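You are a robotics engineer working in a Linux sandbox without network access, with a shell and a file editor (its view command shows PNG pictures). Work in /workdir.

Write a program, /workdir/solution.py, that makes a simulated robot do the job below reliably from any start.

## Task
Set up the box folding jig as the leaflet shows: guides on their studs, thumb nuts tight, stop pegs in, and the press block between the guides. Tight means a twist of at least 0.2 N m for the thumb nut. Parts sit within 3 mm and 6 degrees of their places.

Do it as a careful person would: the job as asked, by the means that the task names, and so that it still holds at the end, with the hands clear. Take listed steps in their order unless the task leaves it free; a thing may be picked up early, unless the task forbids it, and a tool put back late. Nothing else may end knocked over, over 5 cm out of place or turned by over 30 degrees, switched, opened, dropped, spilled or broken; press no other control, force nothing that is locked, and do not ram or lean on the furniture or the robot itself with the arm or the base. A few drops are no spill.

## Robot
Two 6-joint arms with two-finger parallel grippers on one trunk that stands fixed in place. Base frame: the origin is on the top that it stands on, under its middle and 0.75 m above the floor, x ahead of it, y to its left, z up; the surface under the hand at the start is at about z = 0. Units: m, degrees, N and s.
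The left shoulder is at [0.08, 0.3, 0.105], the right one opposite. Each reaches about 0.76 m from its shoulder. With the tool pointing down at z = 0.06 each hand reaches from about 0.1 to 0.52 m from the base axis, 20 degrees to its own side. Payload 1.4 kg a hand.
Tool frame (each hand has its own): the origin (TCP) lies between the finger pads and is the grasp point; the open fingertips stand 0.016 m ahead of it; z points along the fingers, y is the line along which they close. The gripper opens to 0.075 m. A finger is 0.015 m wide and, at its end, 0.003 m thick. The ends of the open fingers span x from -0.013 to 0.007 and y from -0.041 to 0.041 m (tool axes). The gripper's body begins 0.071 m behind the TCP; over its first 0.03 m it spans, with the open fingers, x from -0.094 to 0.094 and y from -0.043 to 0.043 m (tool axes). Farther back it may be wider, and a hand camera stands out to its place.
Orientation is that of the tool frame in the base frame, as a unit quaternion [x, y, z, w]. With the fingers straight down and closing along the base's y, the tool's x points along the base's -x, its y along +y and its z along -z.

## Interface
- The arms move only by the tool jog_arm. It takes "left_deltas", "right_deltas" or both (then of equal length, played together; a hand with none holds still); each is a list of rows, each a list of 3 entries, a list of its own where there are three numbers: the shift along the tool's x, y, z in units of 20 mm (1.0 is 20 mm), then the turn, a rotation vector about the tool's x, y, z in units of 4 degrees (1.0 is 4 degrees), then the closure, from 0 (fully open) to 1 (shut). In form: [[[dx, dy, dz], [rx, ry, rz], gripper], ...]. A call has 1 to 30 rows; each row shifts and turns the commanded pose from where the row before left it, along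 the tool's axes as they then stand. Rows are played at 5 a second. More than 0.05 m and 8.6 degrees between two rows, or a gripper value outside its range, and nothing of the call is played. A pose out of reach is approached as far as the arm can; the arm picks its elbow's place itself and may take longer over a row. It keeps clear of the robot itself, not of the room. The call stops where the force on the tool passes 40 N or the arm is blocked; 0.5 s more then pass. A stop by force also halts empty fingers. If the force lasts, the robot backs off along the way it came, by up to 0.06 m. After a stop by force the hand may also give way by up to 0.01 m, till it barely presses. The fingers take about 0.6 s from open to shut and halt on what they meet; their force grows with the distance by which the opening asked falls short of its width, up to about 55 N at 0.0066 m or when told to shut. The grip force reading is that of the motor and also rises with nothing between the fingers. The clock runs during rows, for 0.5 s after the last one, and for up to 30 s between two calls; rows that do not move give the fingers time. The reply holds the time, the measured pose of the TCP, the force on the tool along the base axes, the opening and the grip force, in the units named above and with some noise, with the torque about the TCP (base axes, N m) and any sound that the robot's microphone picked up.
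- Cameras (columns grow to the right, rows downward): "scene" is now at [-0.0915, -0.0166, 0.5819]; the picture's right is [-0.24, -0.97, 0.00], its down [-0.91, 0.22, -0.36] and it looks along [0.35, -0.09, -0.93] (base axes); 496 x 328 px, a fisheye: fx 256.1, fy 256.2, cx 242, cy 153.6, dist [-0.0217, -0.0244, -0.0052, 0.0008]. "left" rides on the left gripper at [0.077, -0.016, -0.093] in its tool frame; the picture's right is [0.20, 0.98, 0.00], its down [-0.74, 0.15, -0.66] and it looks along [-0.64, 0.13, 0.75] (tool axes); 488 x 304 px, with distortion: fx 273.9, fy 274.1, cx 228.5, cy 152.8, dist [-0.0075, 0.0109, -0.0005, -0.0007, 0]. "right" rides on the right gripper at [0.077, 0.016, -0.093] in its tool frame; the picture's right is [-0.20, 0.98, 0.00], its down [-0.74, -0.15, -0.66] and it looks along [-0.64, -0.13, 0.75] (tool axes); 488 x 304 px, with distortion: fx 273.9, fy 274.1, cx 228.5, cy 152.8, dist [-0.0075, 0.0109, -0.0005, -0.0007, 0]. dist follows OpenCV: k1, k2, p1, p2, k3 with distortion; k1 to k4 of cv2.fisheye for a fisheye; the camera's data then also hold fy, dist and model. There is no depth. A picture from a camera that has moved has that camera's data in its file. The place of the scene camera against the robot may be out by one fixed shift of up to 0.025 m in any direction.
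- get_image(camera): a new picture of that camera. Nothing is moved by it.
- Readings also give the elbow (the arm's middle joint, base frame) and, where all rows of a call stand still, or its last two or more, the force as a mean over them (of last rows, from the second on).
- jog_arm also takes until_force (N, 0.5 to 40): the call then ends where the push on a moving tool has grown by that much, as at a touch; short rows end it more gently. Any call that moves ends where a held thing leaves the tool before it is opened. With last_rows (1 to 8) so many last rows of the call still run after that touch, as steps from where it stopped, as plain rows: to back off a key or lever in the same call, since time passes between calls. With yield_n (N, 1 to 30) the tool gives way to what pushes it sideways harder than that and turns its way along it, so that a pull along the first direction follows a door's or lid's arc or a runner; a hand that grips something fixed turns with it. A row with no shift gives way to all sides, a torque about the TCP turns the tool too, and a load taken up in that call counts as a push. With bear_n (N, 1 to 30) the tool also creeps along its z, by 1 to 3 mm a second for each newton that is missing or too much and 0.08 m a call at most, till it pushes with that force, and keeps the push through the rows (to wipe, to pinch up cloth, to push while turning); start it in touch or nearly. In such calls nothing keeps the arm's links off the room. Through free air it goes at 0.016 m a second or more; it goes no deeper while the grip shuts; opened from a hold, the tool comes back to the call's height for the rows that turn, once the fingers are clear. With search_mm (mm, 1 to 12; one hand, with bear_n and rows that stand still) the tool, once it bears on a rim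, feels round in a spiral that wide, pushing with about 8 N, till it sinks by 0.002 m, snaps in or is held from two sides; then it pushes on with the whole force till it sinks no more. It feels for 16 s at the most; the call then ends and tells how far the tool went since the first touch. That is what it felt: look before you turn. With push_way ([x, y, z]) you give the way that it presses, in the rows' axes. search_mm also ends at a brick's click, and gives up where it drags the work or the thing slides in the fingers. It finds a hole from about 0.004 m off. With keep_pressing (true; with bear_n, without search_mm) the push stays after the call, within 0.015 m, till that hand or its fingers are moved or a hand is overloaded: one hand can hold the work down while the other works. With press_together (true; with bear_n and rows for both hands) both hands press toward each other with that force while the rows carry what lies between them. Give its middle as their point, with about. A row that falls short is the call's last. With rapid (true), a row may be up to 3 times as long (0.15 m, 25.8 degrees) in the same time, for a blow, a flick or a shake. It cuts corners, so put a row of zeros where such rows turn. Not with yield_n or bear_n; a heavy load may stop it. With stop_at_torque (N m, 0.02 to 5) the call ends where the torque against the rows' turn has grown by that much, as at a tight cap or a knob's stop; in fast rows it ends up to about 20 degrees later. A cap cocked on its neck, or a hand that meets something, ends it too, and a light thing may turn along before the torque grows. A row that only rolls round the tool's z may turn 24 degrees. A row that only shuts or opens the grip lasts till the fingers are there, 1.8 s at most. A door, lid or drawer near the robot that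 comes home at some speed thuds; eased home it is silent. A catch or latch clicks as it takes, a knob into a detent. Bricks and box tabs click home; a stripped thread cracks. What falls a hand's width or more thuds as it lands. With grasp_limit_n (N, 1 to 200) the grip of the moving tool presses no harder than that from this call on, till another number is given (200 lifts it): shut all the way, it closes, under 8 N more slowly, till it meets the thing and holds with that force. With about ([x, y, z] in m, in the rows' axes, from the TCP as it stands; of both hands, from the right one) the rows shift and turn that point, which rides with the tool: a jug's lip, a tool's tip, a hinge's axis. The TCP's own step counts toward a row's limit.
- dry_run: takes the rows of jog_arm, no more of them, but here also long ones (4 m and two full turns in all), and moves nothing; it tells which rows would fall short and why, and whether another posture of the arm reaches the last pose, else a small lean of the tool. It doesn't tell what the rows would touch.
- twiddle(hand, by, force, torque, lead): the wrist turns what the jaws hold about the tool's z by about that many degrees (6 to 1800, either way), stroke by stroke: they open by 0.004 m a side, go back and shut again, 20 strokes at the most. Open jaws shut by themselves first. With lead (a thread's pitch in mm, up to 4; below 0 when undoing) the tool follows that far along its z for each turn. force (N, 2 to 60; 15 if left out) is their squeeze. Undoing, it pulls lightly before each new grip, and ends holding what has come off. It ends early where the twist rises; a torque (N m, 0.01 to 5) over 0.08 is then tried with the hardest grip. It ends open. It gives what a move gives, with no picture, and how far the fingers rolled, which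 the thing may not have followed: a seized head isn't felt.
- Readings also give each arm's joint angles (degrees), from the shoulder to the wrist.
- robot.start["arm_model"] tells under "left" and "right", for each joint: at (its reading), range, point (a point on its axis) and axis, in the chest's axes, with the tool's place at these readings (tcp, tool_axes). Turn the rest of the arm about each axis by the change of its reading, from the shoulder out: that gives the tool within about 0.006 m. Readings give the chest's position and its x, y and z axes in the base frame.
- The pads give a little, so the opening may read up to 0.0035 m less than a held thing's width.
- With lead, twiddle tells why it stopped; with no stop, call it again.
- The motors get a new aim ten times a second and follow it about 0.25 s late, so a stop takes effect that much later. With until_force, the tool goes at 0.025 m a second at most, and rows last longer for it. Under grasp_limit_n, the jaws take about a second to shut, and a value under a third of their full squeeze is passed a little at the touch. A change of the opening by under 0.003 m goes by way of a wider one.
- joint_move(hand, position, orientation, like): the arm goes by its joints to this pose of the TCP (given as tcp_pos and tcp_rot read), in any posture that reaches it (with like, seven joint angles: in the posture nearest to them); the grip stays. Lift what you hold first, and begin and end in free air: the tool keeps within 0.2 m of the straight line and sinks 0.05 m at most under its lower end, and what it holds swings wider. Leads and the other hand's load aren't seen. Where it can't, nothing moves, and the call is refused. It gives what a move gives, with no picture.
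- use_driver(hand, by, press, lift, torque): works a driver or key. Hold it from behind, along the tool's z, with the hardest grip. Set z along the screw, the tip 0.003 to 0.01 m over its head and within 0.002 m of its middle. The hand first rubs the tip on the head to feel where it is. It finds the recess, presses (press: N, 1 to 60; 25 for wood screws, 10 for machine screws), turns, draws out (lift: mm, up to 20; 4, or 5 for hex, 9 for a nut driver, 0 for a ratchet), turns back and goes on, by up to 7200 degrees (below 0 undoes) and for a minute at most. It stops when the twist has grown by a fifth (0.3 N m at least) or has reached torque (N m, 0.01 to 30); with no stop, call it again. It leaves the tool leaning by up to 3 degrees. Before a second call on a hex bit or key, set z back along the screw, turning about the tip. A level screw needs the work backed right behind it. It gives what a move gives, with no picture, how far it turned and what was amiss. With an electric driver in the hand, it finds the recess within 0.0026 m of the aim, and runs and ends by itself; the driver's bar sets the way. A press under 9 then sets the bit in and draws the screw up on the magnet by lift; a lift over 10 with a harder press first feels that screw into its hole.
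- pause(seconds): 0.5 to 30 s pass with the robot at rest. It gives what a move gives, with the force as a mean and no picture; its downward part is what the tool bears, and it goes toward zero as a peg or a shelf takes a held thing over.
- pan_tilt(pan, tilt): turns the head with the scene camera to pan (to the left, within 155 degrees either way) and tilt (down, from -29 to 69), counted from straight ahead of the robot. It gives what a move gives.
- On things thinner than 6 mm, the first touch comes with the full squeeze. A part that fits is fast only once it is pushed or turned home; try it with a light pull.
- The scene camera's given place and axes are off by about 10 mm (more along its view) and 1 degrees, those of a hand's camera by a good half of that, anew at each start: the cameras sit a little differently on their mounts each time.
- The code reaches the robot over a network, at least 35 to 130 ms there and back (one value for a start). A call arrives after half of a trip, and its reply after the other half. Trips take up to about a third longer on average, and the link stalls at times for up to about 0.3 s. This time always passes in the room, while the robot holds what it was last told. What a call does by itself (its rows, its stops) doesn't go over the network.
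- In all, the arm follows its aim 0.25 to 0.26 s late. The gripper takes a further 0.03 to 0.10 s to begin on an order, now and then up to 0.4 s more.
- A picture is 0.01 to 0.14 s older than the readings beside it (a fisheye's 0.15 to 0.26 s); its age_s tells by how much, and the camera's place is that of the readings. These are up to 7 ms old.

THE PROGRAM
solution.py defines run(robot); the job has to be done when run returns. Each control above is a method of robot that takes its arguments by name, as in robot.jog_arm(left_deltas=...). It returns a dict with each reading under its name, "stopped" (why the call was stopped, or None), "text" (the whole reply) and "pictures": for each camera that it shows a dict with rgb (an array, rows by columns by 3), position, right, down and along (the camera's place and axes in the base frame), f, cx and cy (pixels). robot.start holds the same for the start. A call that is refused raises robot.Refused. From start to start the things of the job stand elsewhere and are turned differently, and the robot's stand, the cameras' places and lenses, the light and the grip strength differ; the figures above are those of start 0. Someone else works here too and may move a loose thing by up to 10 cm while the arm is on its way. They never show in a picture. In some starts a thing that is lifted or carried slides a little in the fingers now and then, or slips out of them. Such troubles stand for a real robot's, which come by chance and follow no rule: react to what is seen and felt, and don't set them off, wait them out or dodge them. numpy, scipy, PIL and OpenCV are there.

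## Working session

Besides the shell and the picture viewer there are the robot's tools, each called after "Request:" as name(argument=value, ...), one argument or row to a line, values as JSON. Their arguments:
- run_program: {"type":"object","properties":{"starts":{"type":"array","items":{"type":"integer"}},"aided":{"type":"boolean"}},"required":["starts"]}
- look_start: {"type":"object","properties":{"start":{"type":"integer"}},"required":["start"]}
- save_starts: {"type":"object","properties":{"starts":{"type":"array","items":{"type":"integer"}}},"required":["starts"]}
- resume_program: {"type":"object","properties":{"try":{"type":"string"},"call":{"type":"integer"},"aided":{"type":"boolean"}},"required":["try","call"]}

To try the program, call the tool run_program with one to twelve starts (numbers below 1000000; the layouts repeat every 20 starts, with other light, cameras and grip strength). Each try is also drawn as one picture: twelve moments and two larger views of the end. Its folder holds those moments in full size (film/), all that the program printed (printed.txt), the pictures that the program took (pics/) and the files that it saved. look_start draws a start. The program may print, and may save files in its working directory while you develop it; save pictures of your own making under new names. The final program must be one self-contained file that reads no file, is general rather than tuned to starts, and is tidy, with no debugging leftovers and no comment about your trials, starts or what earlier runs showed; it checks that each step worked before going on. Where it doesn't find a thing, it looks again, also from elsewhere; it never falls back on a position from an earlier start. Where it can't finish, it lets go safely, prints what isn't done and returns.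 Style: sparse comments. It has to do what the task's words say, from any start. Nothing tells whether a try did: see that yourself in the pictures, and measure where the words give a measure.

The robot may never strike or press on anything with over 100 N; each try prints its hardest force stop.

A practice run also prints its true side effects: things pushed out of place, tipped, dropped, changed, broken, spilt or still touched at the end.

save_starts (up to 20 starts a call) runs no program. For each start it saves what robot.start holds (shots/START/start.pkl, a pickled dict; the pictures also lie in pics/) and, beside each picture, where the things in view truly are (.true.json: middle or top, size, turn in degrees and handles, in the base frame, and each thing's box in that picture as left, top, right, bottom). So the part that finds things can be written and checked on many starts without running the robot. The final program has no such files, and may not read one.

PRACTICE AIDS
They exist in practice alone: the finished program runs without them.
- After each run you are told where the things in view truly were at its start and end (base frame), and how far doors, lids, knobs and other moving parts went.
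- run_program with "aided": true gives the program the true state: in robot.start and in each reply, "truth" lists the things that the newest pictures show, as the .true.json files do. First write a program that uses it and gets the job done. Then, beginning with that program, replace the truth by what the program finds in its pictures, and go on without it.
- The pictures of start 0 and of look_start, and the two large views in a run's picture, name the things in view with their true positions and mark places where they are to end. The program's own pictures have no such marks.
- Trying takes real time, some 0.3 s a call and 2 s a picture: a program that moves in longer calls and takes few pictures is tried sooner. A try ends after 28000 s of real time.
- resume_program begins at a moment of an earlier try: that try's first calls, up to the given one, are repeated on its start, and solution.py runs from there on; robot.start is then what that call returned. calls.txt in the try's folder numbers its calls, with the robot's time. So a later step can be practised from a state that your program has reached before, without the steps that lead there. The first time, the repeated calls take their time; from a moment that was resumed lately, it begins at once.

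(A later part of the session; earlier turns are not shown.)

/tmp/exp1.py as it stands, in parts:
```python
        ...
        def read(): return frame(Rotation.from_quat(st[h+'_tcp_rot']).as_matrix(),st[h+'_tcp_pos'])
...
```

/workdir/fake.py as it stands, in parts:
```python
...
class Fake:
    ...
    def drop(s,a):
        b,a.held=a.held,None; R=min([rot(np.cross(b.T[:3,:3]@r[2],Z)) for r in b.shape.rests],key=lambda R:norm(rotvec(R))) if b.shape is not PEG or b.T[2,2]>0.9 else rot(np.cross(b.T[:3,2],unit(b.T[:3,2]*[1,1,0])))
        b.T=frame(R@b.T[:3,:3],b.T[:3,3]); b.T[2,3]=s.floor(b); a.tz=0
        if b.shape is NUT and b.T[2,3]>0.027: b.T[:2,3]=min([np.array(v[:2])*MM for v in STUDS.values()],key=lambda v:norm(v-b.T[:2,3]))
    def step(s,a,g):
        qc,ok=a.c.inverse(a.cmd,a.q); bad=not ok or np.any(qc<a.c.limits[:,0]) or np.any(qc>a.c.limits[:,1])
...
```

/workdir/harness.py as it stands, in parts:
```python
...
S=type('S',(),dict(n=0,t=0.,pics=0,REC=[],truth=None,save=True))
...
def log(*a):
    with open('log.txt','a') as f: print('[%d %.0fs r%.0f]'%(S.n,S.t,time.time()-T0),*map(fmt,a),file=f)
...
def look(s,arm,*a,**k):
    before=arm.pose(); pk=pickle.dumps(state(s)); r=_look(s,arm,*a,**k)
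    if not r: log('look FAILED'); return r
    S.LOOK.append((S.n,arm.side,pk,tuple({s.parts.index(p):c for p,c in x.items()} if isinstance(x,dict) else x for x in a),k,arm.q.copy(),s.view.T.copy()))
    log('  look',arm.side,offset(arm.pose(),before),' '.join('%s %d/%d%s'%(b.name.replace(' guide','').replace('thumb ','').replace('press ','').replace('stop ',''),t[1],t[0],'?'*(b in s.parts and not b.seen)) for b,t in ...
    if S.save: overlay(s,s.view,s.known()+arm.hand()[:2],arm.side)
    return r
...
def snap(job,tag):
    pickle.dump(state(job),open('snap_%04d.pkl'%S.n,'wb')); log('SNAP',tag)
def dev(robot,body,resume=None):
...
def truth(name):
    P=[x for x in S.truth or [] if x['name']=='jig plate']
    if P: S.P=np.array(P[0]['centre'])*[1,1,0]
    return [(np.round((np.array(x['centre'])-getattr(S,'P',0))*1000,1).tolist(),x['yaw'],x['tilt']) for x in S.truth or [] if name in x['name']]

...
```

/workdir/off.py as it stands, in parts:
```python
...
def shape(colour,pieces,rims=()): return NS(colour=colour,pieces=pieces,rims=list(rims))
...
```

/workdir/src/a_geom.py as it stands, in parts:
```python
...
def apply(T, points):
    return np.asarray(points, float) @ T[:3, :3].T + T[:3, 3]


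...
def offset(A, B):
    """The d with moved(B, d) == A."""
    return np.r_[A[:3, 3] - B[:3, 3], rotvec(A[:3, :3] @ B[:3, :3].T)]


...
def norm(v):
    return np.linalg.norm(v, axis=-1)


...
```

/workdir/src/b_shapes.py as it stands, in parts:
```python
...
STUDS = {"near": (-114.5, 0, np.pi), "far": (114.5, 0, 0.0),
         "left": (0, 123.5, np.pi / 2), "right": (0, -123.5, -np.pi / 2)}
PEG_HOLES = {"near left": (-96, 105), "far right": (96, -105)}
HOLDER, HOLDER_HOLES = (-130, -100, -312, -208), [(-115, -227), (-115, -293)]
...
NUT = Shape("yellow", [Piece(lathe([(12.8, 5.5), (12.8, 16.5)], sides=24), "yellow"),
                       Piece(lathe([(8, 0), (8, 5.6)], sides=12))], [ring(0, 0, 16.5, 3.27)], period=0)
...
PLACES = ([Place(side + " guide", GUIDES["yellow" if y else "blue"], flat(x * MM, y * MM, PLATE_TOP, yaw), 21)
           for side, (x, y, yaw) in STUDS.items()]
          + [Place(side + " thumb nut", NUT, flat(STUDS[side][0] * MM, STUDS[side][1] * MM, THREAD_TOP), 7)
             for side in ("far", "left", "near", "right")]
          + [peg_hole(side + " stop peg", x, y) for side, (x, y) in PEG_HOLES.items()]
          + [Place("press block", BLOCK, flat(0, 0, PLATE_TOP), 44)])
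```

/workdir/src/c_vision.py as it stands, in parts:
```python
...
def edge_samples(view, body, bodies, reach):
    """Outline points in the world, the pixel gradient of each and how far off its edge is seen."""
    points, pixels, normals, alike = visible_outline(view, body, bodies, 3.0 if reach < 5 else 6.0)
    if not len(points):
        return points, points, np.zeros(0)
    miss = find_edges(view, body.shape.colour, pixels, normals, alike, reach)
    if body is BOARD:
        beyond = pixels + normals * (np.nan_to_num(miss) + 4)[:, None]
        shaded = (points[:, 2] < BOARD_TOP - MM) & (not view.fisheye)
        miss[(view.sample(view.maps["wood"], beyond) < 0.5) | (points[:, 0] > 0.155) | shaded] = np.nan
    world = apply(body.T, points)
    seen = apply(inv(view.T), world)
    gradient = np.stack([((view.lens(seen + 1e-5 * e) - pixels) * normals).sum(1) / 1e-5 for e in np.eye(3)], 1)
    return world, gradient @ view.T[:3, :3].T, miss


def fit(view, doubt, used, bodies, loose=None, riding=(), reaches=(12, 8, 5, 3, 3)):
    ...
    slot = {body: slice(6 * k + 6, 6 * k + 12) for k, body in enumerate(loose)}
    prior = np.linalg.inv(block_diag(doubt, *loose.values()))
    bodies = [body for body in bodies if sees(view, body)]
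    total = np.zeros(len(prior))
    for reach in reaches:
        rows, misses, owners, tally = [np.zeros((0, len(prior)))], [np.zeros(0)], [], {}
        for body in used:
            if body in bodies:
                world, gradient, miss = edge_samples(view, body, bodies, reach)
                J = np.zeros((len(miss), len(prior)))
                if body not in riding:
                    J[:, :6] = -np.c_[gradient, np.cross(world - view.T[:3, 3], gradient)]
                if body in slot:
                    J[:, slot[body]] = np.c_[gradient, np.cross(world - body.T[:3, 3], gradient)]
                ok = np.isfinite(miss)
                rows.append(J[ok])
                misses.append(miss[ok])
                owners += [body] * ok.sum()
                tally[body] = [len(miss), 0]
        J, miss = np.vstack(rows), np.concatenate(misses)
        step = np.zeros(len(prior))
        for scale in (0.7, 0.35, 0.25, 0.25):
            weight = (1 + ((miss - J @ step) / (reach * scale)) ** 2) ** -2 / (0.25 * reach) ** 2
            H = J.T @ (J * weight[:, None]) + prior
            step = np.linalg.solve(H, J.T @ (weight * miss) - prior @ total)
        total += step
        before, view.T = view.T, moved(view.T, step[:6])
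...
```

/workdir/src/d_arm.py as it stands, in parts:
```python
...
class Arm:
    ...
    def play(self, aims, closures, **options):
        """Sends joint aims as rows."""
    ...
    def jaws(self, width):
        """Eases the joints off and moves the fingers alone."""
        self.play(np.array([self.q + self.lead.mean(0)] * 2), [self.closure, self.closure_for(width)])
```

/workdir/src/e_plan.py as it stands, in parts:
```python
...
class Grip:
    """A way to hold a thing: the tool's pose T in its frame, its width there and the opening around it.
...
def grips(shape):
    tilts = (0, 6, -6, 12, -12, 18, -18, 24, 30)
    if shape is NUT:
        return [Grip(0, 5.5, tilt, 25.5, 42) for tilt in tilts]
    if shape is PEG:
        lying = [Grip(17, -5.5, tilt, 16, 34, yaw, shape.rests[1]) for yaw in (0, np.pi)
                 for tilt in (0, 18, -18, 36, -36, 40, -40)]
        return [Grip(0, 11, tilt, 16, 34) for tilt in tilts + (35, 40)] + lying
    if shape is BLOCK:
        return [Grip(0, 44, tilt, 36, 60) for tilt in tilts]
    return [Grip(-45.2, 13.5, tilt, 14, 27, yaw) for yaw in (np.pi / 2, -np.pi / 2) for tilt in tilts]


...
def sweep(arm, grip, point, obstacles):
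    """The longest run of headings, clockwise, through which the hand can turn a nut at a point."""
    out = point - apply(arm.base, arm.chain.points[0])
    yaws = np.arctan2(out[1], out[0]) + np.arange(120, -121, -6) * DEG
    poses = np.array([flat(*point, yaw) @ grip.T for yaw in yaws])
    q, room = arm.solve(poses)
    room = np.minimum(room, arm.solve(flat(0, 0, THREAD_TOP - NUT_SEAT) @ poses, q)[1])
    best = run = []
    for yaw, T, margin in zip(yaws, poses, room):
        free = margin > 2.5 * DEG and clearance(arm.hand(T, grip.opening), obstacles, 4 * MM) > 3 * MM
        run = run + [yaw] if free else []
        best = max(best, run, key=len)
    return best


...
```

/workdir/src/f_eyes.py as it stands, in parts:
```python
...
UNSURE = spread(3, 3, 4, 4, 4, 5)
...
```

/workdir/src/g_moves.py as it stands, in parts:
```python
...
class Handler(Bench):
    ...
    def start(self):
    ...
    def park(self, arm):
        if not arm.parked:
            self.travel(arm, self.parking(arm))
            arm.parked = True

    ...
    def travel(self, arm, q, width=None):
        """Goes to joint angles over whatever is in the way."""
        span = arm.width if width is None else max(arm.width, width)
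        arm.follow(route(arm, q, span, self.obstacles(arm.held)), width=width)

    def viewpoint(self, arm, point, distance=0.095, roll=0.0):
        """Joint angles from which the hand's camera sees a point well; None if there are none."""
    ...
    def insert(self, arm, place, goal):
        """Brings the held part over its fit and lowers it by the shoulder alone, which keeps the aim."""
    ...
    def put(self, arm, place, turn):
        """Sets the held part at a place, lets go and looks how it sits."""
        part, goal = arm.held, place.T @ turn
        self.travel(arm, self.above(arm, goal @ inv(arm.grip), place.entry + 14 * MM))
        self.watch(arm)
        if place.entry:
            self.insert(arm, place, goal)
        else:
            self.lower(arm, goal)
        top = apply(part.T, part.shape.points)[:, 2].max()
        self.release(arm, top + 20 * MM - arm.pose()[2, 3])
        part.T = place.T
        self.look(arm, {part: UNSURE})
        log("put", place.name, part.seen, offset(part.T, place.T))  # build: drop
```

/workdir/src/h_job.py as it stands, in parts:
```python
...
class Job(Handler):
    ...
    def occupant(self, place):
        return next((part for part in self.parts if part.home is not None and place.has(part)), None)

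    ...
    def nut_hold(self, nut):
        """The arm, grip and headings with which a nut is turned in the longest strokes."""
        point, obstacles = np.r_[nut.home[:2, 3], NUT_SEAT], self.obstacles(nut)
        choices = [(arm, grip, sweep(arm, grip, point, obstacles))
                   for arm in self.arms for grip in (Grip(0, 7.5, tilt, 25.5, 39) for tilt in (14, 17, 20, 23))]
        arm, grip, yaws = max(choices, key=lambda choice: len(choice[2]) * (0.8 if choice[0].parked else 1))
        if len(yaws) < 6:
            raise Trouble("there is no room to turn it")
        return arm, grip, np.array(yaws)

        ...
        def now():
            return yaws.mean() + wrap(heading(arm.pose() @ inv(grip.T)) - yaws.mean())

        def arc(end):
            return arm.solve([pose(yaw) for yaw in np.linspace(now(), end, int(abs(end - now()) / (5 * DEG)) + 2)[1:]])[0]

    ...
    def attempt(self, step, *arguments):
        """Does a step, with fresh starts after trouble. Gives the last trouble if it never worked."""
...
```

```bash
cd /workdir && python - <<'E'
s=open('src/e_plan.py').read()
s=s.replace("obstacles, 4 * MM) > 3 * MM","obstacles, 4 * MM) > 2.3 * MM").replace("Grip(0, 44, tilt, 36, 60) for tilt in tilts]","Grip(0, 44, tilt, 36, 60) for tilt in tilts + (35, 40)]")
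open('src/e_plan.py','w').write(s)
s=open('src/c_vision.py').read()
s=s.replace("return points, points, np.zeros(0)\n","return points, points, np.zeros(0), 0\n")
s=s.replace("return world, gradient @ view.T[:3, :3].T, miss","return world, gradient @ view.T[:3, :3].T, miss, len(miss) - (alike & np.isnan(miss)).sum() // 2")
s=s.replace('''the pixel gradient of each and how far off its edge is seen."""''','''the pixel gradient of each, how far off its edge is seen and how many count."""''')
s=s.replace("world, gradient, miss = edge_samples","world, gradient, miss, count = edge_samples").replace("tally[body] = [len(miss), 0]","tally[body] = [count, 0]")
open('src/c_vision.py','w').write(s)
s=open('src/g_moves.py').read()
s=s.replace('''        part.T = place.T
        self.look(arm, {part: UNSURE})
        log("put", place.name, part.seen, offset(part.T, place.T))  # build: drop
''','''        for swing in (0, 1, -1):
            if swing:
                q = self.viewpoint(arm, apply(place.T, part.shape.centre), 0.07, arm.q[5] + swing * 1.2)
                if q is None:
                    continue
                self.travel(arm, q, 0.06)
            part.T, part.found = place.T, True
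            self.look(arm, {part: UNSURE})
            log("put", place.name, part.seen, offset(part.T, place.T))  # build: drop
            if part.seen:
                break
''')
open('src/g_moves.py','w').write(s)
s=open('src/h_job.py').read()
s=s.replace("Grip(0, 7.5, tilt, 25.5, 39)","Grip(0, 8, tilt, 25.5, 39)")
open('src/h_job.py','w').write(s)
s=open('fake.py').read()
s=s.replace("        if b.shape is NUT and b.T[2,3]>0.027: b.T[:2,3]=min([np.array(v[:2])*MM for v in STUDS.values()],key=lambda v:norm(v-b.T[:2,3]))\n",
"        v=min([np.array(v[:2])*MM for v in [*STUDS.values(),*PEG_HOLES.values(),*HOLDER_HOLES]],key=lambda v:norm(v-b.T[:2,3]))\n        if norm(v-b.T[:2,3])<0.006 and b.T[2,3]<0.036: b.T[:2,3]=v\n")
open('fake.py','w').write(s)
E
cat > solution.py <<'E'
import sys; sys.path.insert(0,'/workdir')
from harness import *
def experiment(j,arm,nut,arc,now,grip):
    first=not hasattr(S,'done'); S.done=1
    top=0.55 if not (first and S.strip) else 2.5
    arm.jaws(0.0); y=now(); y0=y
    for k in range(30):
        y-=4*DEG
        q=arc(y)[-1]
        arm.play(np.array([q+arm.lead.mean(0)]*2),[1.0]*2)
        log('twist',np.degrees(y0-y),np.degrees(y0-now()),arm.force,arm.torque,arm.width,j.truth(nut))
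        if arm.torque[2]>top: break
    arm.jaws(grip.opening); j.look(arm); log('after',arm.torque,j.truth(nut))
Job.experiment=experiment
def body(j):
    P=[x['centre'] for x in j.robot.start['truth'] if x['name']=='jig plate'][0]; S.strip=P[1]<0.01
    j.start()
    for place in PLACES:
        r=j.attempt(j.fill,place)
        if not r and place.shape is NUT: r=j.attempt(j.tighten,j.occupant(place))
        snap(j,place.name)
        if r: print(place.name,r); break
    for a in j.arms: j.park(a)
def run(robot): dev(robot,body)
E
export OMP_NUM_THREADS=1 OPENBLAS_NUM_THREADS=1; (python fake.py 5 > /tmp/o5 2>&1 &  python fake.py 16 > /tmp/o16 2>&1; wait); for k in 5 16; do tail -12 /tmp/o$k; grep -E "plan|TROUB|sweep|END|Error|File" /tmp/fk$k/log.txt | cut -c1-200; done
```

```text
blue guide [-114.5    0.    20. ] -180 1.0
blue guide [114.5   0.   20. ] 0 1.0
yellow guide [   0.  -123.5   20. ] -90 1.0
stop peg [  96. -105.   20.] -45 1.0
stop peg [-96. 105.  20.] 44 1.0
wooden press block [ 0.1  0.3 20. ] -180 1.0
thumb nut [114.5   0.   28. ] -67 1.0
thumb nut [  0.  123.5  28. ] 13 1.0
thumb nut [   0.  -123.5   28. ] -93 1.0
thumb nut [-114.5    0.    28. ] 101 1.0
yellow guide [  0.  123.5  20. ] 90 1.0
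[8 9s r3] plan near guide 1.812 left near guide [-114.5    0.    20. ] 0.07438
[14 19s r5] plan near guide 1.618 left near guide [-114.5    0.    20. ] 0.07438
[27 37s r9] plan far guide 1.739 left far guide [114.5   0.   20. ] 0.07438
[42 62s r12] plan left guide 1.672 left left guide [  0.  123.5  20. ] 0.2975
[56 84s r15] plan right guide 1.815 left right guide [   0.  -123.5   20. ] 0.07438
[71 106s r20] plan far thumb nut 0.3435 left far thumb nut [114.5   0.   34. ] 0
[84 124s r23] sweep left 0.405 [  81.38 -134.62]
[155 273s r30] plan left thumb nut 0.473 left left thumb nut [  0.  123.5  34. ] 0.07438
[169 291s r34] sweep left 0.405 [  94.31 -121.69]
[238 431s r41] plan near thumb nut 0.595 right near thumb nut [-114.5    0.    34. ] 0.07438
[245 443s r45] plan near thumb nut 0.4433 right near thumb nut [-114.5    0.    34. ] 0.07438
[258 463s r49] sweep right 0.405 [177.17 -38.83]
[327 602s r55] plan right thumb nut 0.3364 right right thumb nut [   0.  -123.5   34. ] 0.07438
[339 617s r60] sweep right 0.405 [154.28 -61.72]
[408 759s r66] plan near left stop peg 0.5043 left near left stop peg [-96. 105.  20.] 0.2975
[428 791s r73] plan far right stop peg 10.65 left spot [-45.  278.5  16. ] 0
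[438 807s r76] plan far right stop peg 4.531 left far right stop peg [  96. -105.   20.] 3.306
[453 828s r79] plan press block 2.149 right press block [ 0.  0. 20.] 1.86
[469 857s r83] END real 83 cpu 82
blue guide [-114.5    0.    20. ] -180 1.0
blue guide [114.5   0.   20. ] 0 1.0
yellow guide [  0.  123.5  20. ] 90 1.0
yellow guide [   0.  -123.5   20. ] -90 1.0
stop peg [  96. -105.   20.] 46 1.0
stop peg [-96. 105.  20.] 45 1.0
wooden press block [ 0.7  1.4 20. ] -180 1.0
thumb nut [114.5   0.   28. ] 89 1.0
thumb nut [-114.5    0.    28. ] 131 1.0
thumb nut [  0.  123.5  28. ] -130 1.0
thumb nut [   0.  -123.5   28. ] -18 1.0
[8 9s r3] plan near guide 1.953 left near guide [-114.5    0.    20. ] 0.07438
[14 18s r5] plan near guide 1.742 left near guide [-114.5    0.    20. ] 0.2975
[30 40s r9] plan far guide 1.763 left far guide [114.5   0.   20. ] 0.07438
[43 61s r12] plan left guide 1.617 left left guide [  0.  123.5  20. ] 0.07438
[56 79s r15] plan right guide 1.821 left right guide [   0.  -123.5   20. ] 0.07438
[70 100s r20] plan far thumb nut 0.6871 left far thumb nut [114.5   0.   34. ] 0.2975
[82 116s r24] sweep left 0.405 [  59.62 -120.38]
[169 302s r31] plan left thumb nut 1.955 right left thumb nut [  0.  123.5  34. ] 1.19
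[176 315s r35] plan left thumb nut 2.333 right left thumb nut [  0.  123.5  34. ] 1.86
[188 332s r39] sweep left 0.405 [  86.41 -129.59]
[255 469s r44] plan near thumb nut 0.5962 right near thumb nut [-114.5    0.    34. ] 0.07438
[269 490s r48] sweep right 0.405 [177.44 -44.56]
[340 637s r53] plan right thumb nut 0.3634 right right thumb nut [   0.  -123.5   34. ] 0.07438
[353 655s r57] sweep right 0.405 [152.82 -69.18]
[424 804s r64] plan near left stop peg 0.6708 right near left stop peg [-96. 105.  20.] 0.6694
[437 823s r70] plan far right stop peg 11.1 right spot [ -45.  -278.5   16. ] 0.6694
[447 836s r75] plan far right stop peg 5.097 right far right stop peg [  96. -105.   20.] 3.306
[464 862s r80] plan press block 1.311 right press block [ 0.  0. 20.] 1.19
[478 885s r84] END real 84 cpu 83
```

```bash
cd /workdir; ls; wc -l src/*.py harness.py solution.py fake.py; cat solution.py; cat harness.py
```

```text
__pycache__
an1.py
an2.py
ba.pkl
ba.py
ba2.py
dev0.py
fake.py
feas.py
fing.pkl
fing.py
harness.py
kin.py
mont.py
off.py
pics
plot.py
rp.py
runs
shots
solution.py
src
start0
t1.py
t2.py
t3.py
tv.py
  133 src/a_geom.py
  133 src/b_shapes.py
  325 src/c_vision.py
  212 src/d_arm.py
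  112 src/e_plan.py
  192 src/f_eyes.py
  237 src/g_moves.py
  204 src/h_job.py
   79 harness.py
   24 solution.py
   95 fake.py
 1746 total
import sys; sys.path.insert(0,'/workdir')
from harness import *
def experiment(j,arm,nut,arc,now,grip):
    first=not hasattr(S,'done'); S.done=1
    top=0.55 if not (first and S.strip) else 2.5
    arm.jaws(0.0); y=now(); y0=y
    for k in range(30):
        y-=4*DEG
        q=arc(y)[-1]
        arm.play(np.array([q+arm.lead.mean(0)]*2),[1.0]*2)
        log('twist',np.degrees(y0-y),np.degrees(y0-now()),arm.force,arm.torque,arm.width,j.truth(nut))
        if arm.torque[2]>top: break
    arm.jaws(grip.opening); j.look(arm); log('after',arm.torque,j.truth(nut))
Job.experiment=experiment
def body(j):
    P=[x['centre'] for x in j.robot.start['truth'] if x['name']=='jig plate'][0]; S.strip=P[1]<0.01
    j.start()
    for place in PLACES:
        r=j.attempt(j.fill,place)
        if not r and place.shape is NUT: r=j.attempt(j.tighten,j.occupant(place))
        snap(j,place.name)
        if r: print(place.name,r); break
    for a in j.arms: j.park(a)
def run(robot): dev(robot,body)
"""Development wrapper: logs, overlays and snapshots."""
import sys, pickle, time, os, traceback
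sys.path.insert(0,'/workdir/src')
import h_job
from h_job import *
np.set_printoptions(suppress=True,linewidth=220,precision=2)
S=type('S',(),dict(n=0,t=0.,pics=0,REC=[],truth=None,save=True))
T0=time.time()
def fmt(a):
    if isinstance(a,np.ndarray) and a.shape==(6,) and np.abs(a[:3]).max()<0.2: return str(a*np.repeat([1000,57.3],3))
    if isinstance(a,(float,np.floating)): return '%.4g'%a
    return str(a)
def log(*a):
    with open('log.txt','a') as f: print('[%d %.0fs r%.0f]'%(S.n,S.t,time.time()-T0),*map(fmt,a),file=f)
for m in list(sys.modules.values()):
    if getattr(m,'__file__',None) and '/workdir/src' in m.__file__: m.log=log
class Proxy:
    def __init__(s,r): s.r=r; s.start=r.start; s.Refused=r.Refused
    def __getattr__(s,name):
        def f(**k):
            S.n+=1
            out=getattr(s.r,name)(**k); S.t=out.get('time_s',S.t); S.REC.append((name,k,out))
            if out.get('truth'): S.truth=out['truth']
            extra=[l for l in out.get('text','').split('\n') if l.strip() and not l.startswith(('time_s','left_','right_','chest','head pan','left joints','right joints'))]
            if name!='get_image' and (extra or out.get('stopped')): log('TEXT',name,out.get('stopped'),extra)
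            return out
        return f
def overlay(job,view,bodies,tag):
    raw=[o for n,k,o in S.REC if n=='get_image'][-1]['pictures']; raw=list(raw.values())[0]['rgb']
    im=cv2.resize(np.ascontiguousarray(raw[:,:,::-1]),None,fx=1.5,fy=1.5,interpolation=cv2.INTER_CUBIC)
    bodies=[b for b in bodies if sees(view,b)]
    for b in bodies:
        for p in visible_outline(view,b,bodies,3.0)[1]: cv2.circle(im,tuple(np.round(((p+0.5)*1.5-0.5)*16).astype(int)),7,(255,0,255),-1,cv2.LINE_AA,4)
    cv2.putText(im,'%d %s'%(S.n,tag),(4,18),0,0.6,(255,0,255),2)
    cv2.imwrite('v%04d.jpg'%S.n,im,[1,90])
_look=Bench.look; _survey=Bench.survey
def look(s,arm,*a,**k):
    before=arm.pose(); pk=pickle.dumps(state(s)); r=_look(s,arm,*a,**k)
    if not r: log('look FAILED'); return r
    S.LOOK.append((S.n,arm.side,pk,tuple({s.parts.index(p):c for p,c in x.items()} if isinstance(x,dict) else x for x in a),k,arm.q.copy(),s.view.T.copy()))
    log('  look',arm.side,offset(arm.pose(),before),' '.join('%s %d/%d%s'%(b.name.replace(' guide','').replace('thumb ','').replace('press ','').replace('stop ',''),t[1],t[0],'?'*(b in s.parts and not b.seen)) for b,t in s.tally.items() if t[0]>5),*['LOST '+p.name for p in s.parts if not p.found])
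    if S.save: overlay(s,s.view,s.known()+arm.hand()[:2],arm.side)
    return r
def survey(s,*a,**k):
    v=_survey(s,*a,**k); log('survey',[(p.name[:6],np.round(p.centre[:2]*1000).tolist()) if p.found else 'LOST '+p.name for p in s.parts if p.home is None])
    if S.save: overlay(s,v,s.known(),'scene')
    return v
S.LOOK=[]
Bench.look=look; Bench.survey=survey
def state(job):
    return dict(n=S.n,scene=job.scene_base,parts=[{k:v for k,v in p.__dict__.items() if k!='shape'} for p in job.parts],
        arms=[{k:(job.parts.index(v) if k=='held' and v else v) for k,v in a.__dict__.items() if k!='call'} for a in job.arms],
        more={k:v for k,v in job.__dict__.items() if k not in('robot','arms','parts','view','tally','scene_base')})
def restore(job,st):
    job.scene_base=st['scene']; S.n=st['n']; job.arms=[]; job.__dict__.update(st['more'])
    for p,d in zip(job.parts,st['parts']): p.__dict__.update(d)
    for d in st['arms']:
        a=Arm.__new__(Arm); a.__dict__.update(d); a.call=job.call
        if a.held is not None: a.held=job.parts[a.held]
        job.arms.append(a)
def snap(job,tag):
    pickle.dump(state(job),open('snap_%04d.pkl'%S.n,'wb')); log('SNAP',tag)
def dev(robot,body,resume=None):
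    job=Job(Proxy(robot)); t=time.time()
    try:
        if resume: restore(job,pickle.load(open(resume,'rb')))
        body(job)
    except Exception: log(traceback.format_exc()); print(traceback.format_exc()[-300:])
    log('END real %.0f cpu %.0f'%(time.time()-t,time.process_time()))
    pickle.dump((dict(robot.start),S.REC,S.LOOK),open('rec.pkl','wb'))

def truth(name):
    P=[x for x in S.truth or [] if x['name']=='jig plate']
    if P: S.P=np.array(P[0]['centre'])*[1,1,0]
    return [(np.round((np.array(x['centre'])-getattr(S,'P',0))*1000,1).tolist(),x['yaw'],x['tilt']) for x in S.truth or [] if name in x['name']]

def _truth(job,part):
    t=truth(part.name.split()[-1]); return min(t,key=lambda x:norm(np.array(x[0])-part.centre*1000)) if t else None
Job.truth=_truth; Job.shaken=False
```

```bash
cd /workdir; cat src/a_geom.py src/b_shapes.py
```

```text
import cv2
import numpy as np
from scipy.linalg import block_diag
from scipy.spatial import ConvexHull
from scipy.spatial.transform import Rotation

MM = 0.001
DEG = np.pi / 180
X, Y, Z = np.eye(3)
DOWN = np.diag([-1.0, 1.0, -1.0])


# ---------------------------------------------------------------- geometry

def rot(v):
    return cv2.Rodrigues(np.asarray(v, float))[0]


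def rotvec(R):
    return Rotation.from_matrix(R).as_rotvec()


def frame(R=np.eye(3), p=(0, 0, 0)):
    T = np.eye(4)
    T[:3, :3], T[:3, 3] = R, p
    return T


def flat(x, y, z, yaw=0.0):
    return frame(rot(Z * yaw), (x, y, z))


def inv(T):
    return frame(T[:3, :3].T, -T[:3, :3].T @ T[:3, 3])


def apply(T, points):
    return np.asarray(points, float) @ T[:3, :3].T + T[:3, 3]


def moved(T, d):
    """Shift by d[:3] and turn by d[3:] about the frame's origin, along the outer axes."""
    return frame(rot(d[3:]) @ T[:3, :3], T[:3, 3] + d[:3])


def offset(A, B):
    """The d with moved(B, d) == A."""
    return np.r_[A[:3, 3] - B[:3, 3], rotvec(A[:3, :3] @ B[:3, :3].T)]


def shifted(T, v):
    return frame(T[:3, :3], T[:3, 3] + v)


def heading(T):
    return np.arctan2(T[1, 0], T[0, 0])


def wrap(a, period=2 * np.pi):
    return (a + period / 2) % period - period / 2


def norm(v):
    return np.linalg.norm(v, axis=-1)


def unit(v):
    return v / (norm(v)[..., None] + 1e-12)


def angle(a, b):
    return np.arccos(np.clip(a @ b, -1, 1))


def skew(v):
    return np.cross(np.eye(3), v)


def spread(*sigmas):
    """A pose's covariance from deviations in mm (three) and degrees (three)."""
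    return np.diag(np.multiply(sigmas, np.repeat([MM, DEG], 3)) ** 2)


def carried(arm):
    """How a small motion of a frame moves another that is fixed to it at the distance arm."""
    return np.block([[np.eye(3), -skew(arm)], [np.zeros((3, 3)), np.eye(3)]])


class Piece:
    """A convex solid, given by its corners in mm."""

    def __init__(self, corners, colour=None):
        self.points = np.asarray(corners, float) * MM
        self.colour = colour
        hull = ConvexHull(self.points)
        self.facets = hull.equations
        self.planes = self.facets[np.unique(np.round(self.facets, 6), axis=0, return_index=True)[1]]
        self.edges = np.array([(*np.delete(s, k), f, g) for f, s in enumerate(hull.simplices)
                               for k, g in enumerate(hull.neighbors[f])
                               if f < g and self.facets[f, :3] @ self.facets[g, :3] < 1 - 1e-8])
        self.centre = (self.points.min(0) + self.points.max(0)) / 2
        self.radius = norm(self.points - self.centre).max()

    def hit(self, origin, rays):
        """Distance along each ray to the solid, inf where it misses."""
        out = np.full(len(rays), np.inf)
        to = self.centre - origin
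        near = np.flatnonzero(to @ to - (rays @ to) ** 2 < self.radius ** 2)
        if len(near):
            rate = rays[near] @ self.planes[:, :3].T
            rate[np.abs(rate) < 1e-12] = 1e-12
            t = -(self.planes[:, :3] @ origin + self.planes[:, 3]) / rate
            enter = np.where(rate < 0, t, 0).max(1)
            leave = np.where(rate > 0, t, np.inf).min(1)
            out[near] = np.where(enter < leave, enter, np.inf)
        return out

    def gap(self, points):
        """A lower bound of the points' distance from the solid; negative inside."""
        return (points @ self.planes[:, :3].T + self.planes[:, 3]).max(1)


def box(x0, x1, y0, y1, z0, z1):
    return [(x, y, z) for x in (x0, x1) for y in (y0, y1) for z in (z0, z1)]


def lathe(profile, x=0.0, y=0.0, sides=20):
    a = np.arange(sides) * 2 * np.pi / sides
    return np.vstack([np.c_[x + r * np.cos(a), y + r * np.sin(a), np.full(sides, z)] for r, z in profile])


def extrude(profile, width):
    return [(x, y, z) for y in (-width / 2, width / 2) for x, z in profile]
from a_geom import *  # build: drop


# ---------------------------------------------------------------- the things
# The world frame lies on the table under the middle of the plate, x away from the robot.

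BOARD_TOP, PLATE_TOP = 8 * MM, 20 * MM
STUDS = {"near": (-114.5, 0, np.pi), "far": (114.5, 0, 0.0),
         "left": (0, 123.5, np.pi / 2), "right": (0, -123.5, -np.pi / 2)}
PEG_HOLES = {"near left": (-96, 105), "far right": (96, -105)}
HOLDER, HOLDER_HOLES = (-130, -100, -312, -208), [(-115, -227), (-115, -293)]
THREAD_TOP, NUT_SEAT, PITCH = 34 * MM, 28 * MM, 1 * MM


class Shape:
    """Convex pieces, rims of holes, the period of the turn about z and the ways to lie at rest."""

    def __init__(self, colour, pieces, rims=(), period=2 * np.pi, rests=()):
        self.colour, self.pieces, self.rims, self.period = colour, pieces, rims, period
        self.points = np.vstack([piece.points for piece in pieces])
        self.centre = (self.points.min(0) + self.points.max(0)) / 2
        self.radius = norm(self.points - self.centre).max()
        self.rests = [np.eye(3), *rests]
        edges = [piece.points[piece.edges[:, :2]] for piece in pieces]
        skin = np.vstack([np.linspace(a, b, int(norm(b - a) / (3 * MM)) + 2) for a, b in np.vstack(edges)])
        self.skin = skin[np.unique(np.round(skin / (2.5 * MM)), axis=0, return_index=True)[1]]


class Body:
    def __init__(self, shape, T=np.eye(4), name=""):
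        self.shape, self.T, self.name = shape, T, name
        self.found = self.seen = False
        self.home = None

    @property
    def centre(self):
        return apply(self.T, self.shape.centre)


def ring(x, y, z, r):
    return lathe([(r, z)], x, y, 16) * MM, 1


def guide(colour, width):
    """Its origin lies under the stud's hole, its wall toward -x."""
    foot = extrude([(-51, 0), (15.6, 0), (15.6, 8.5), (-51, 8.5)], width - 0.02)
    wall = extrude([(-52, 0), (-38.4, 0), (-38.4, 44.2), (-44.3, 44.2), (-52, 24.2)], width)
    return Shape(colour, [Piece(foot, colour), Piece(wall, colour)], [ring(0, 0, 8.5, 3.6), ring(-23.9, 0, 8.5, 3.5)],
                 rests=[rot(X * np.pi / 2), rot(-X * np.pi / 2), rot(-Y * np.pi / 2)])


def finger(side):
    """In the tool frame, with the jaws shut."""
    levels = [(12.9, 12.3, 6.4, 6.9, -5.4, -0.3, 2.65), (-14.1, -14.1, 6.4, 7.2, -28.4, 0.5, 7.16),
              (-50, -50, 8.4, 7, -61, 2.95, 22.4), (-71, -71, 9, 7, -70, 4.7, 26)]
    cuts = np.array([[(a, inner, z), (b, outer, z), (c, inner, back), (c, outer, back)]
                     for z, back, a, b, c, inner, outer in levels]) * (1, side, 1)
    return Shape("dark", [Piece(np.vstack(cuts[k:k + 2]), "dark" if k < 2 else None) for k in range(3)])


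GUIDES = {"blue": guide("blue", 57.5), "yellow": guide("yellow", 41.6)}
NUT = Shape("yellow", [Piece(lathe([(12.8, 5.5), (12.8, 16.5)], sides=24), "yellow"),
                       Piece(lathe([(8, 0), (8, 5.6)], sides=12))], [ring(0, 0, 16.5, 3.27)], period=0)
PEG = Shape("red", [Piece(lathe([(8, 0.4), (8, 24.3), (5.3, 32)]), "red"),
                    Piece(lathe([(3, -9), (4, -7), (4, 0.5)], sides=10))], period=0, rests=[rot(Y * np.pi / 2)])
BLOCK = Shape("wood", [Piece(box(-58.2, 58.2, -67.8, 67.8, 0, 12.1), "wood"), Piece(lathe([(11, 12), (11, 50)])),
                       Piece(lathe([(11, 48), (18, 55), (18, 60.3), (14, 66)]), "wood")], period=np.pi)
FINGERS = {side: finger(side) for side in (1, -1)}
HAND = Shape("dark", [Piece(box(-94, 15, -52, 52, -130, -71))])
CAMERA = Shape("dark", [Piece(box(-17, 17, -17, 17, -28, 5))])

BOARD = Body(Shape("grey", [Piece(box(-160, 160, -370, 370, 0, 8), "grey")]), name="board")
PLATE = Body(Shape("steel", [Piece(box(-134.5, 134.5, -143.5, 143.5, 8, 20))],
                   [ring(x, y, 20, 4.5) for x, y in PEG_HOLES.values()]), name="plate")
MAT = Body(Shape("green", [Piece(box(-60.1, 60.1, -69.1, 69.1, 20.2, 20.4), "green")]), name="mat")
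PINS = Body(Shape("steel", [Piece(lathe([(3, 20), (3, top)], x - back * np.cos(a), y - back * np.sin(a), 8))
                            for x, y, a in STUDS.values() for back, top in ((0, 41), (24, 32))]), name="studs")
RACK = Body(Shape("white", [Piece(box(*HOLDER, 8, 20))], [ring(x, y, 20, 4.5) for x, y in HOLDER_HOLES]), name="holder")
TABLE = Body(Shape("table", [Piece(box(-300, 300, -500, 500, -20, 0))]), name="table")
LEAFLET = Body(Shape("paper", [Piece(extrude([(160, 0), (353, 265), (353, 0)], 420))]), name="leaflet")
FIXED = [BOARD, PLATE, MAT, PINS, RACK]


def ground(x, y):
    """The height of the fixed surface at a place."""
    x, y = x / MM, y / MM
    if (abs(x) < 134.5 and abs(y) < 143.5) or (HOLDER[0] < x < HOLDER[1] and HOLDER[2] < y < HOLDER[3]):
        return PLATE_TOP
    return BOARD_TOP if abs(x) < 160 and abs(y) < 370 else 0.0


def resting(shape, R, x, y):
    """The pose of a thing turned by R that rests with its middle at x, y."""
    T = frame(R, np.r_[x, y, 0] - R @ shape.centre)
    plugged = shape is PEG and R[2, 2] > 0.9
    T[2, 3] = ground(x, y) - (0 if plugged else (shape.points @ R[2]).min())
    return T


def settled(shape, T):
    """The pose at rest that T is close to; T itself if there is none."""
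    for rest in shape.rests:
        rested = resting(shape, rot(np.cross(T[:3, :3] @ rest[2], Z)) @ T[:3, :3], *apply(T, shape.centre)[:2])
        if angle(T[2, :3], rest[2]) < 4 * DEG and abs(rested[2, 3] - T[2, 3]) < 3 * MM:
            return rested
    return T


class Place:
    """Where a thing is to go; a fit begins when the thing is entry above it, at its point tip."""

    def __init__(self, name, shape, T, entry=0.0, tip=0.0):
        self.name, self.shape, self.T, self.entry, self.tip = name, shape, T, entry * MM, Z * tip * MM

    def has(self, part):
        d = offset(part.T, self.T)
        turn = wrap(d[5], self.shape.period) if self.shape.period else 0.0
        if self.shape is NUT:
            d[2] = max(d[2], 0)
        return (part.shape is self.shape and norm(d[:2]) < (4 if self.shape is BLOCK else 2.8) * MM
                and abs(d[2]) < 2.8 * MM and angle(part.T[:3, 2], Z) < 6 * DEG and abs(turn) < 6 * DEG)


def peg_hole(name, x, y):
    return Place(name, PEG, flat(x * MM, y * MM, PLATE_TOP), 9, -9)


PLACES = ([Place(side + " guide", GUIDES["yellow" if y else "blue"], flat(x * MM, y * MM, PLATE_TOP, yaw), 21)
           for side, (x, y, yaw) in STUDS.items()]
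          + [Place(side + " thumb nut", NUT, flat(STUDS[side][0] * MM, STUDS[side][1] * MM, THREAD_TOP), 7)
             for side in ("far", "left", "near", "right")]
          + [peg_hole(side + " stop peg", x, y) for side, (x, y) in PEG_HOLES.items()]
          + [Place("press block", BLOCK, flat(0, 0, PLATE_TOP), 44)])
```

```bash
cd /workdir; cat src/h_job.py
```

```text
from g_moves import *  # build: drop


# ---------------------------------------------------------------- the job

SPOTS = [(-80, -85), (-80, 65), (0, 0), (-45, -210), (-45, -290), (-45, 210), (-45, 290), (65, 210), (65, 290)]


class Job(Handler):
    def spots(self, shape, rests, besides=None):
        """Free places to set a thing down at."""
        others = [body for body in self.known() if body not in (BOARD, PLATE, MAT, besides)]
        places = []
        for rest in rests:
            if shape is PEG and rest[2, 2] > 0.9:
                places += [peg_hole("holder", x, y) for x, y in HOLDER_HOLES]
                continue
            period = shape.period if rest[2, 2] > 0.9 else 2 * np.pi
            places += [Place("spot", shape, resting(shape, rot(Z * yaw) @ rest, x * MM, y * MM))
                       for x, y in SPOTS for yaw in np.arange(0, period - 0.1 if period else 1, np.pi / 2)]
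        return [place for place in places
                if clearance([Body(shape, place.T)], [b for b in others if b is not RACK or not place.entry]) > 8 * MM
                and np.ptp([ground(*p[:2]) for p in apply(place.T, shape.points)]) == 0]

    def holds(self, stop, options, besides):
        """For each arm and grip that can serve a place: the cost and the thing's turn about its axis."""
        turns, obstacles, found = spins(stop.shape), self.obstacles(*besides), {}
        for arm in self.arms:
            for grip in options:
                poses = stop.T @ turns @ grip.T
                level = np.flatnonzero((np.abs(poses[:, 2, 1]) < 0.1) & (poses[:, 2, 2] < -0.55))
                best = len(level) and stance(arm, poses[level], grip.opening, stop.entry + 8 * MM, obstacles)
                if best:
                    found[arm, grip] = best[0] + grip.cost / 2 + 0.1 * arm.parked, turns[level[best[1]]]
        return found

    def plan(self, place, parts):
        """The first leg of the cheapest way for one of the parts to a place, by way of spots if need be."""
        shape, options, table = place.shape, grips(place.shape), {}

        def serving(stop, part=None):
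            if stop not in table:
                there = [part] if part else [p for p in parts if norm(p.T[:3, 3] - stop.T[:3, 3]) < 0.03]
                table[stop] = self.holds(stop, options, there)
            return table[stop]

        def extend(ways, stop):
            found = [(cost + here[key][0] + there[0], serving(stop), first or (part, *key, here[key][1], stop, there[1]), part)
                     for cost, here, first, part in ways for key, there in serving(stop).items() if key in here]
            return sorted(found, key=lambda way: way[0])[:1]

        ways = [(0.0, serving(Place("", shape, part.T, 12), part), None, part) for part in parts]
        rests = [rest for rest in shape.rests if rest[2, 2] > 0.9 or any(p.T[2, 2] < 0.9 for p in parts) or shape is PEG]
        done, stops = extend(ways, place), None
        for relays in (1, 2, 3):
            if done and done[0][0] < 5 * relays:
                break
            stops = stops or self.spots(shape, rests)
            ways = [(way[0] + 3, *way[1:]) for stop in stops for way in extend(ways, stop)]
            done = sorted(done + extend(ways, place), key=lambda way: way[0])
        if not done:
            raise Trouble(f"no way to take the {parts[0].name} to its place")
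        log("plan", place.name, done[0][0], done[0][2][1].side, done[0][2][4].name, done[0][2][4].T[:3, 3] * 1000, done[0][2][2].cost)  # build: drop
        return done[0][2]

    def loose(self, shape):
        """The parts of a shape that are not in place, looked for all over the table if none is known."""
        def found():
            return [part for part in self.parts if part.shape is shape and part.found and part.home is None]

        if not found():
            for arm in self.arms:
                self.park(arm)
            self.survey()
        for arm, side in zip(self.arms, (1, -1)):
            for x, y in ((0, 260), (-70, 70), (70, 70), (-110, 260), (90, 260), (0, 370), (-190, 120)):
                if not found():
                    self.engage(arm)
                    q = self.viewpoint(arm, np.multiply((x, side * y, 20), MM), 0.08)
                    if q is not None:
                        self.travel(arm, q, SPAN)
                        self.look(arm)
        if not found():
            raise Trouble("the part was not found")
        return found()

    def occupant(self, place):
        return next((part for part in self.parts if part.home is not None and place.has(part)), None)

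    def fill(self, place):
        """Brings a part to its place."""
        for _ in range(8):
            for part in self.parts:
                if part.seen and part.home is None and place.has(part):
                    part.home = shifted(place.T, Z * min(part.T[2, 3] - place.T[2, 3], 0) * (part.shape is NUT))
                    part.T = part.home
            if self.occupant(place):
                return
            part, arm, grip, turn, stop, final = self.plan(place, self.loose(place.shape))
            if not self.engage(arm) and self.pick(arm, part, grip, turn):
                self.put(arm, stop, final)
        raise Trouble("it did not get there")

    def nut_hold(self, nut):
        """The arm, grip and headings with which a nut is turned in the longest strokes."""
        point, obstacles = np.r_[nut.home[:2, 3], NUT_SEAT], self.obstacles(nut)
        choices = [(arm, grip, sweep(arm, grip, point, obstacles))
                   for arm in self.arms for grip in (Grip(0, 8, tilt, 25.5, 39) for tilt in (14, 17, 20, 23))]
        arm, grip, yaws = max(choices, key=lambda choice: len(choice[2]) * (0.8 if choice[0].parked else 1))
        if len(yaws) < 6:
            raise Trouble("there is no room to turn it")
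        return arm, grip, np.array(yaws)

    def tighten(self, nut):
        arm, grip, yaws = self.nut_hold(nut)
        log("sweep", arm.side, grip.cost, np.degrees(yaws[[0, -1]]))  # build: drop
        self.engage(arm)

        def pose(yaw):
            return flat(*nut.home[:3, 3], yaw) @ grip.T

        def now():
            return yaws.mean() + wrap(heading(arm.pose() @ inv(grip.T)) - yaws.mean())

        def arc(end):
            return arm.solve([pose(yaw) for yaw in np.linspace(now(), end, int(abs(end - now()) / (5 * DEG)) + 2)[1:]])[0]

        def check():
            self.look(arm, {nut: spread(0.5, 0.5, 2, 1, 1, 1)})
            log("nut", nut.seen, nut.T[2, 3] * 1000, nut.home[2, 3] * 1000, self.truth(nut))  # build: drop
            if nut.seen:
                nut.home = flat(*nut.home[:2, 3], np.clip(nut.T[2, 3], NUT_SEAT, THREAD_TOP))

        self.travel(arm, self.above(arm, pose(yaws[0]), 20 * MM), grip.opening)
        check()
        self.reach(arm, pose(yaws[0]))
        extra = 0
        for stroke in range(40):
            if stroke % 3 == 0:
                check()
            begin = now()
            arm.follow(arc(yaws[-1]), turn=110 * DEG, width=23.5 * MM, jaws_first=True, free=False)
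            extra += nut.home[2, 3] <= NUT_SEAT + 1e-5
            nut.home = flat(*nut.home[:2, 3], max(nut.home[2, 3] - PITCH * (begin - now()) / (2 * np.pi), NUT_SEAT))
            log("turned", np.degrees(begin - now()), arm.force, arm.torque, arm.width, self.truth(nut))  # build: drop
            twist = arm.torque[2]
            arm.follow(arc(yaws[0]), turn=110 * DEG, width=grip.opening, jaws_first=True)
            log("back", offset(arm.pose(), pose(yaws[0])), self.truth(nut))  # build: drop
            if twist > 0.2 or extra > 1:
                break
        check()
        self.experiment(arm, nut, arc, now, grip)
        self.rise(arm, 22 * MM)

    def recover(self):
        """Frees the hands after a failed step: what is held is set down, and the hand goes up."""
        for arm in self.arms:
            part = arm.held
            if part and arm.width < 3 * MM:
                part.found, arm.held = False, None
            if arm.held:
                self.rise(arm, 15 * MM)
            elif not arm.parked:
                self.rise(arm, max(0.095 - arm.pose()[2, 3], 5 * MM), min(max(arm.width, 0.02) + 8 * MM, SPAN))
            if not arm.anchored:
                arm.anchor()
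            if arm.held:
                self.set_aside(arm)
            elif part:
                self.look(arm)

    def set_aside(self, arm):
        part = arm.held
        turns, obstacles = spins(part.shape), self.obstacles(part)
        rest = max(part.shape.rests, key=lambda rest: rest[2] @ part.T[2, :3])
        for spot in sorted(self.spots(part.shape, [rest], part), key=lambda spot: norm(spot.T[:2, 3] - part.T[:2, 3])):
            poses = spot.T @ turns @ inv(arm.grip)
            best = stance(arm, poses, arm.width + 12 * MM, 20 * MM, obstacles)
            if best:
                goal = spot.T @ turns[best[1]]
                self.travel(arm, self.above(arm, poses[best[1]], spot.entry + 14 * MM))
                self.look(arm)
                if spot.entry:
                    self.insert(arm, spot, goal)
                break
        else:
            goal = resting(part.shape, part.T[:3, :3], *part.centre[:2])
        self.lower(arm, goal)
        self.release(arm, 45 * MM)
        self.look(arm, {part: UNSURE})

    def attempt(self, step, *arguments):
        """Does a step, with fresh starts after trouble. Gives the last trouble if it never worked."""
        for _ in range(5):
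            try:
                if trouble_before := any(arm.held or not arm.anchored for arm in self.arms) or self.shaken:
                    self.recover()
                self.shaken = False
                step(*arguments)
                return None
            except (Trouble, self.robot.Refused) as trouble:
                log("TROUBLE", trouble)  # build: drop
                self.shaken, last = True, str(trouble)
        return last
```

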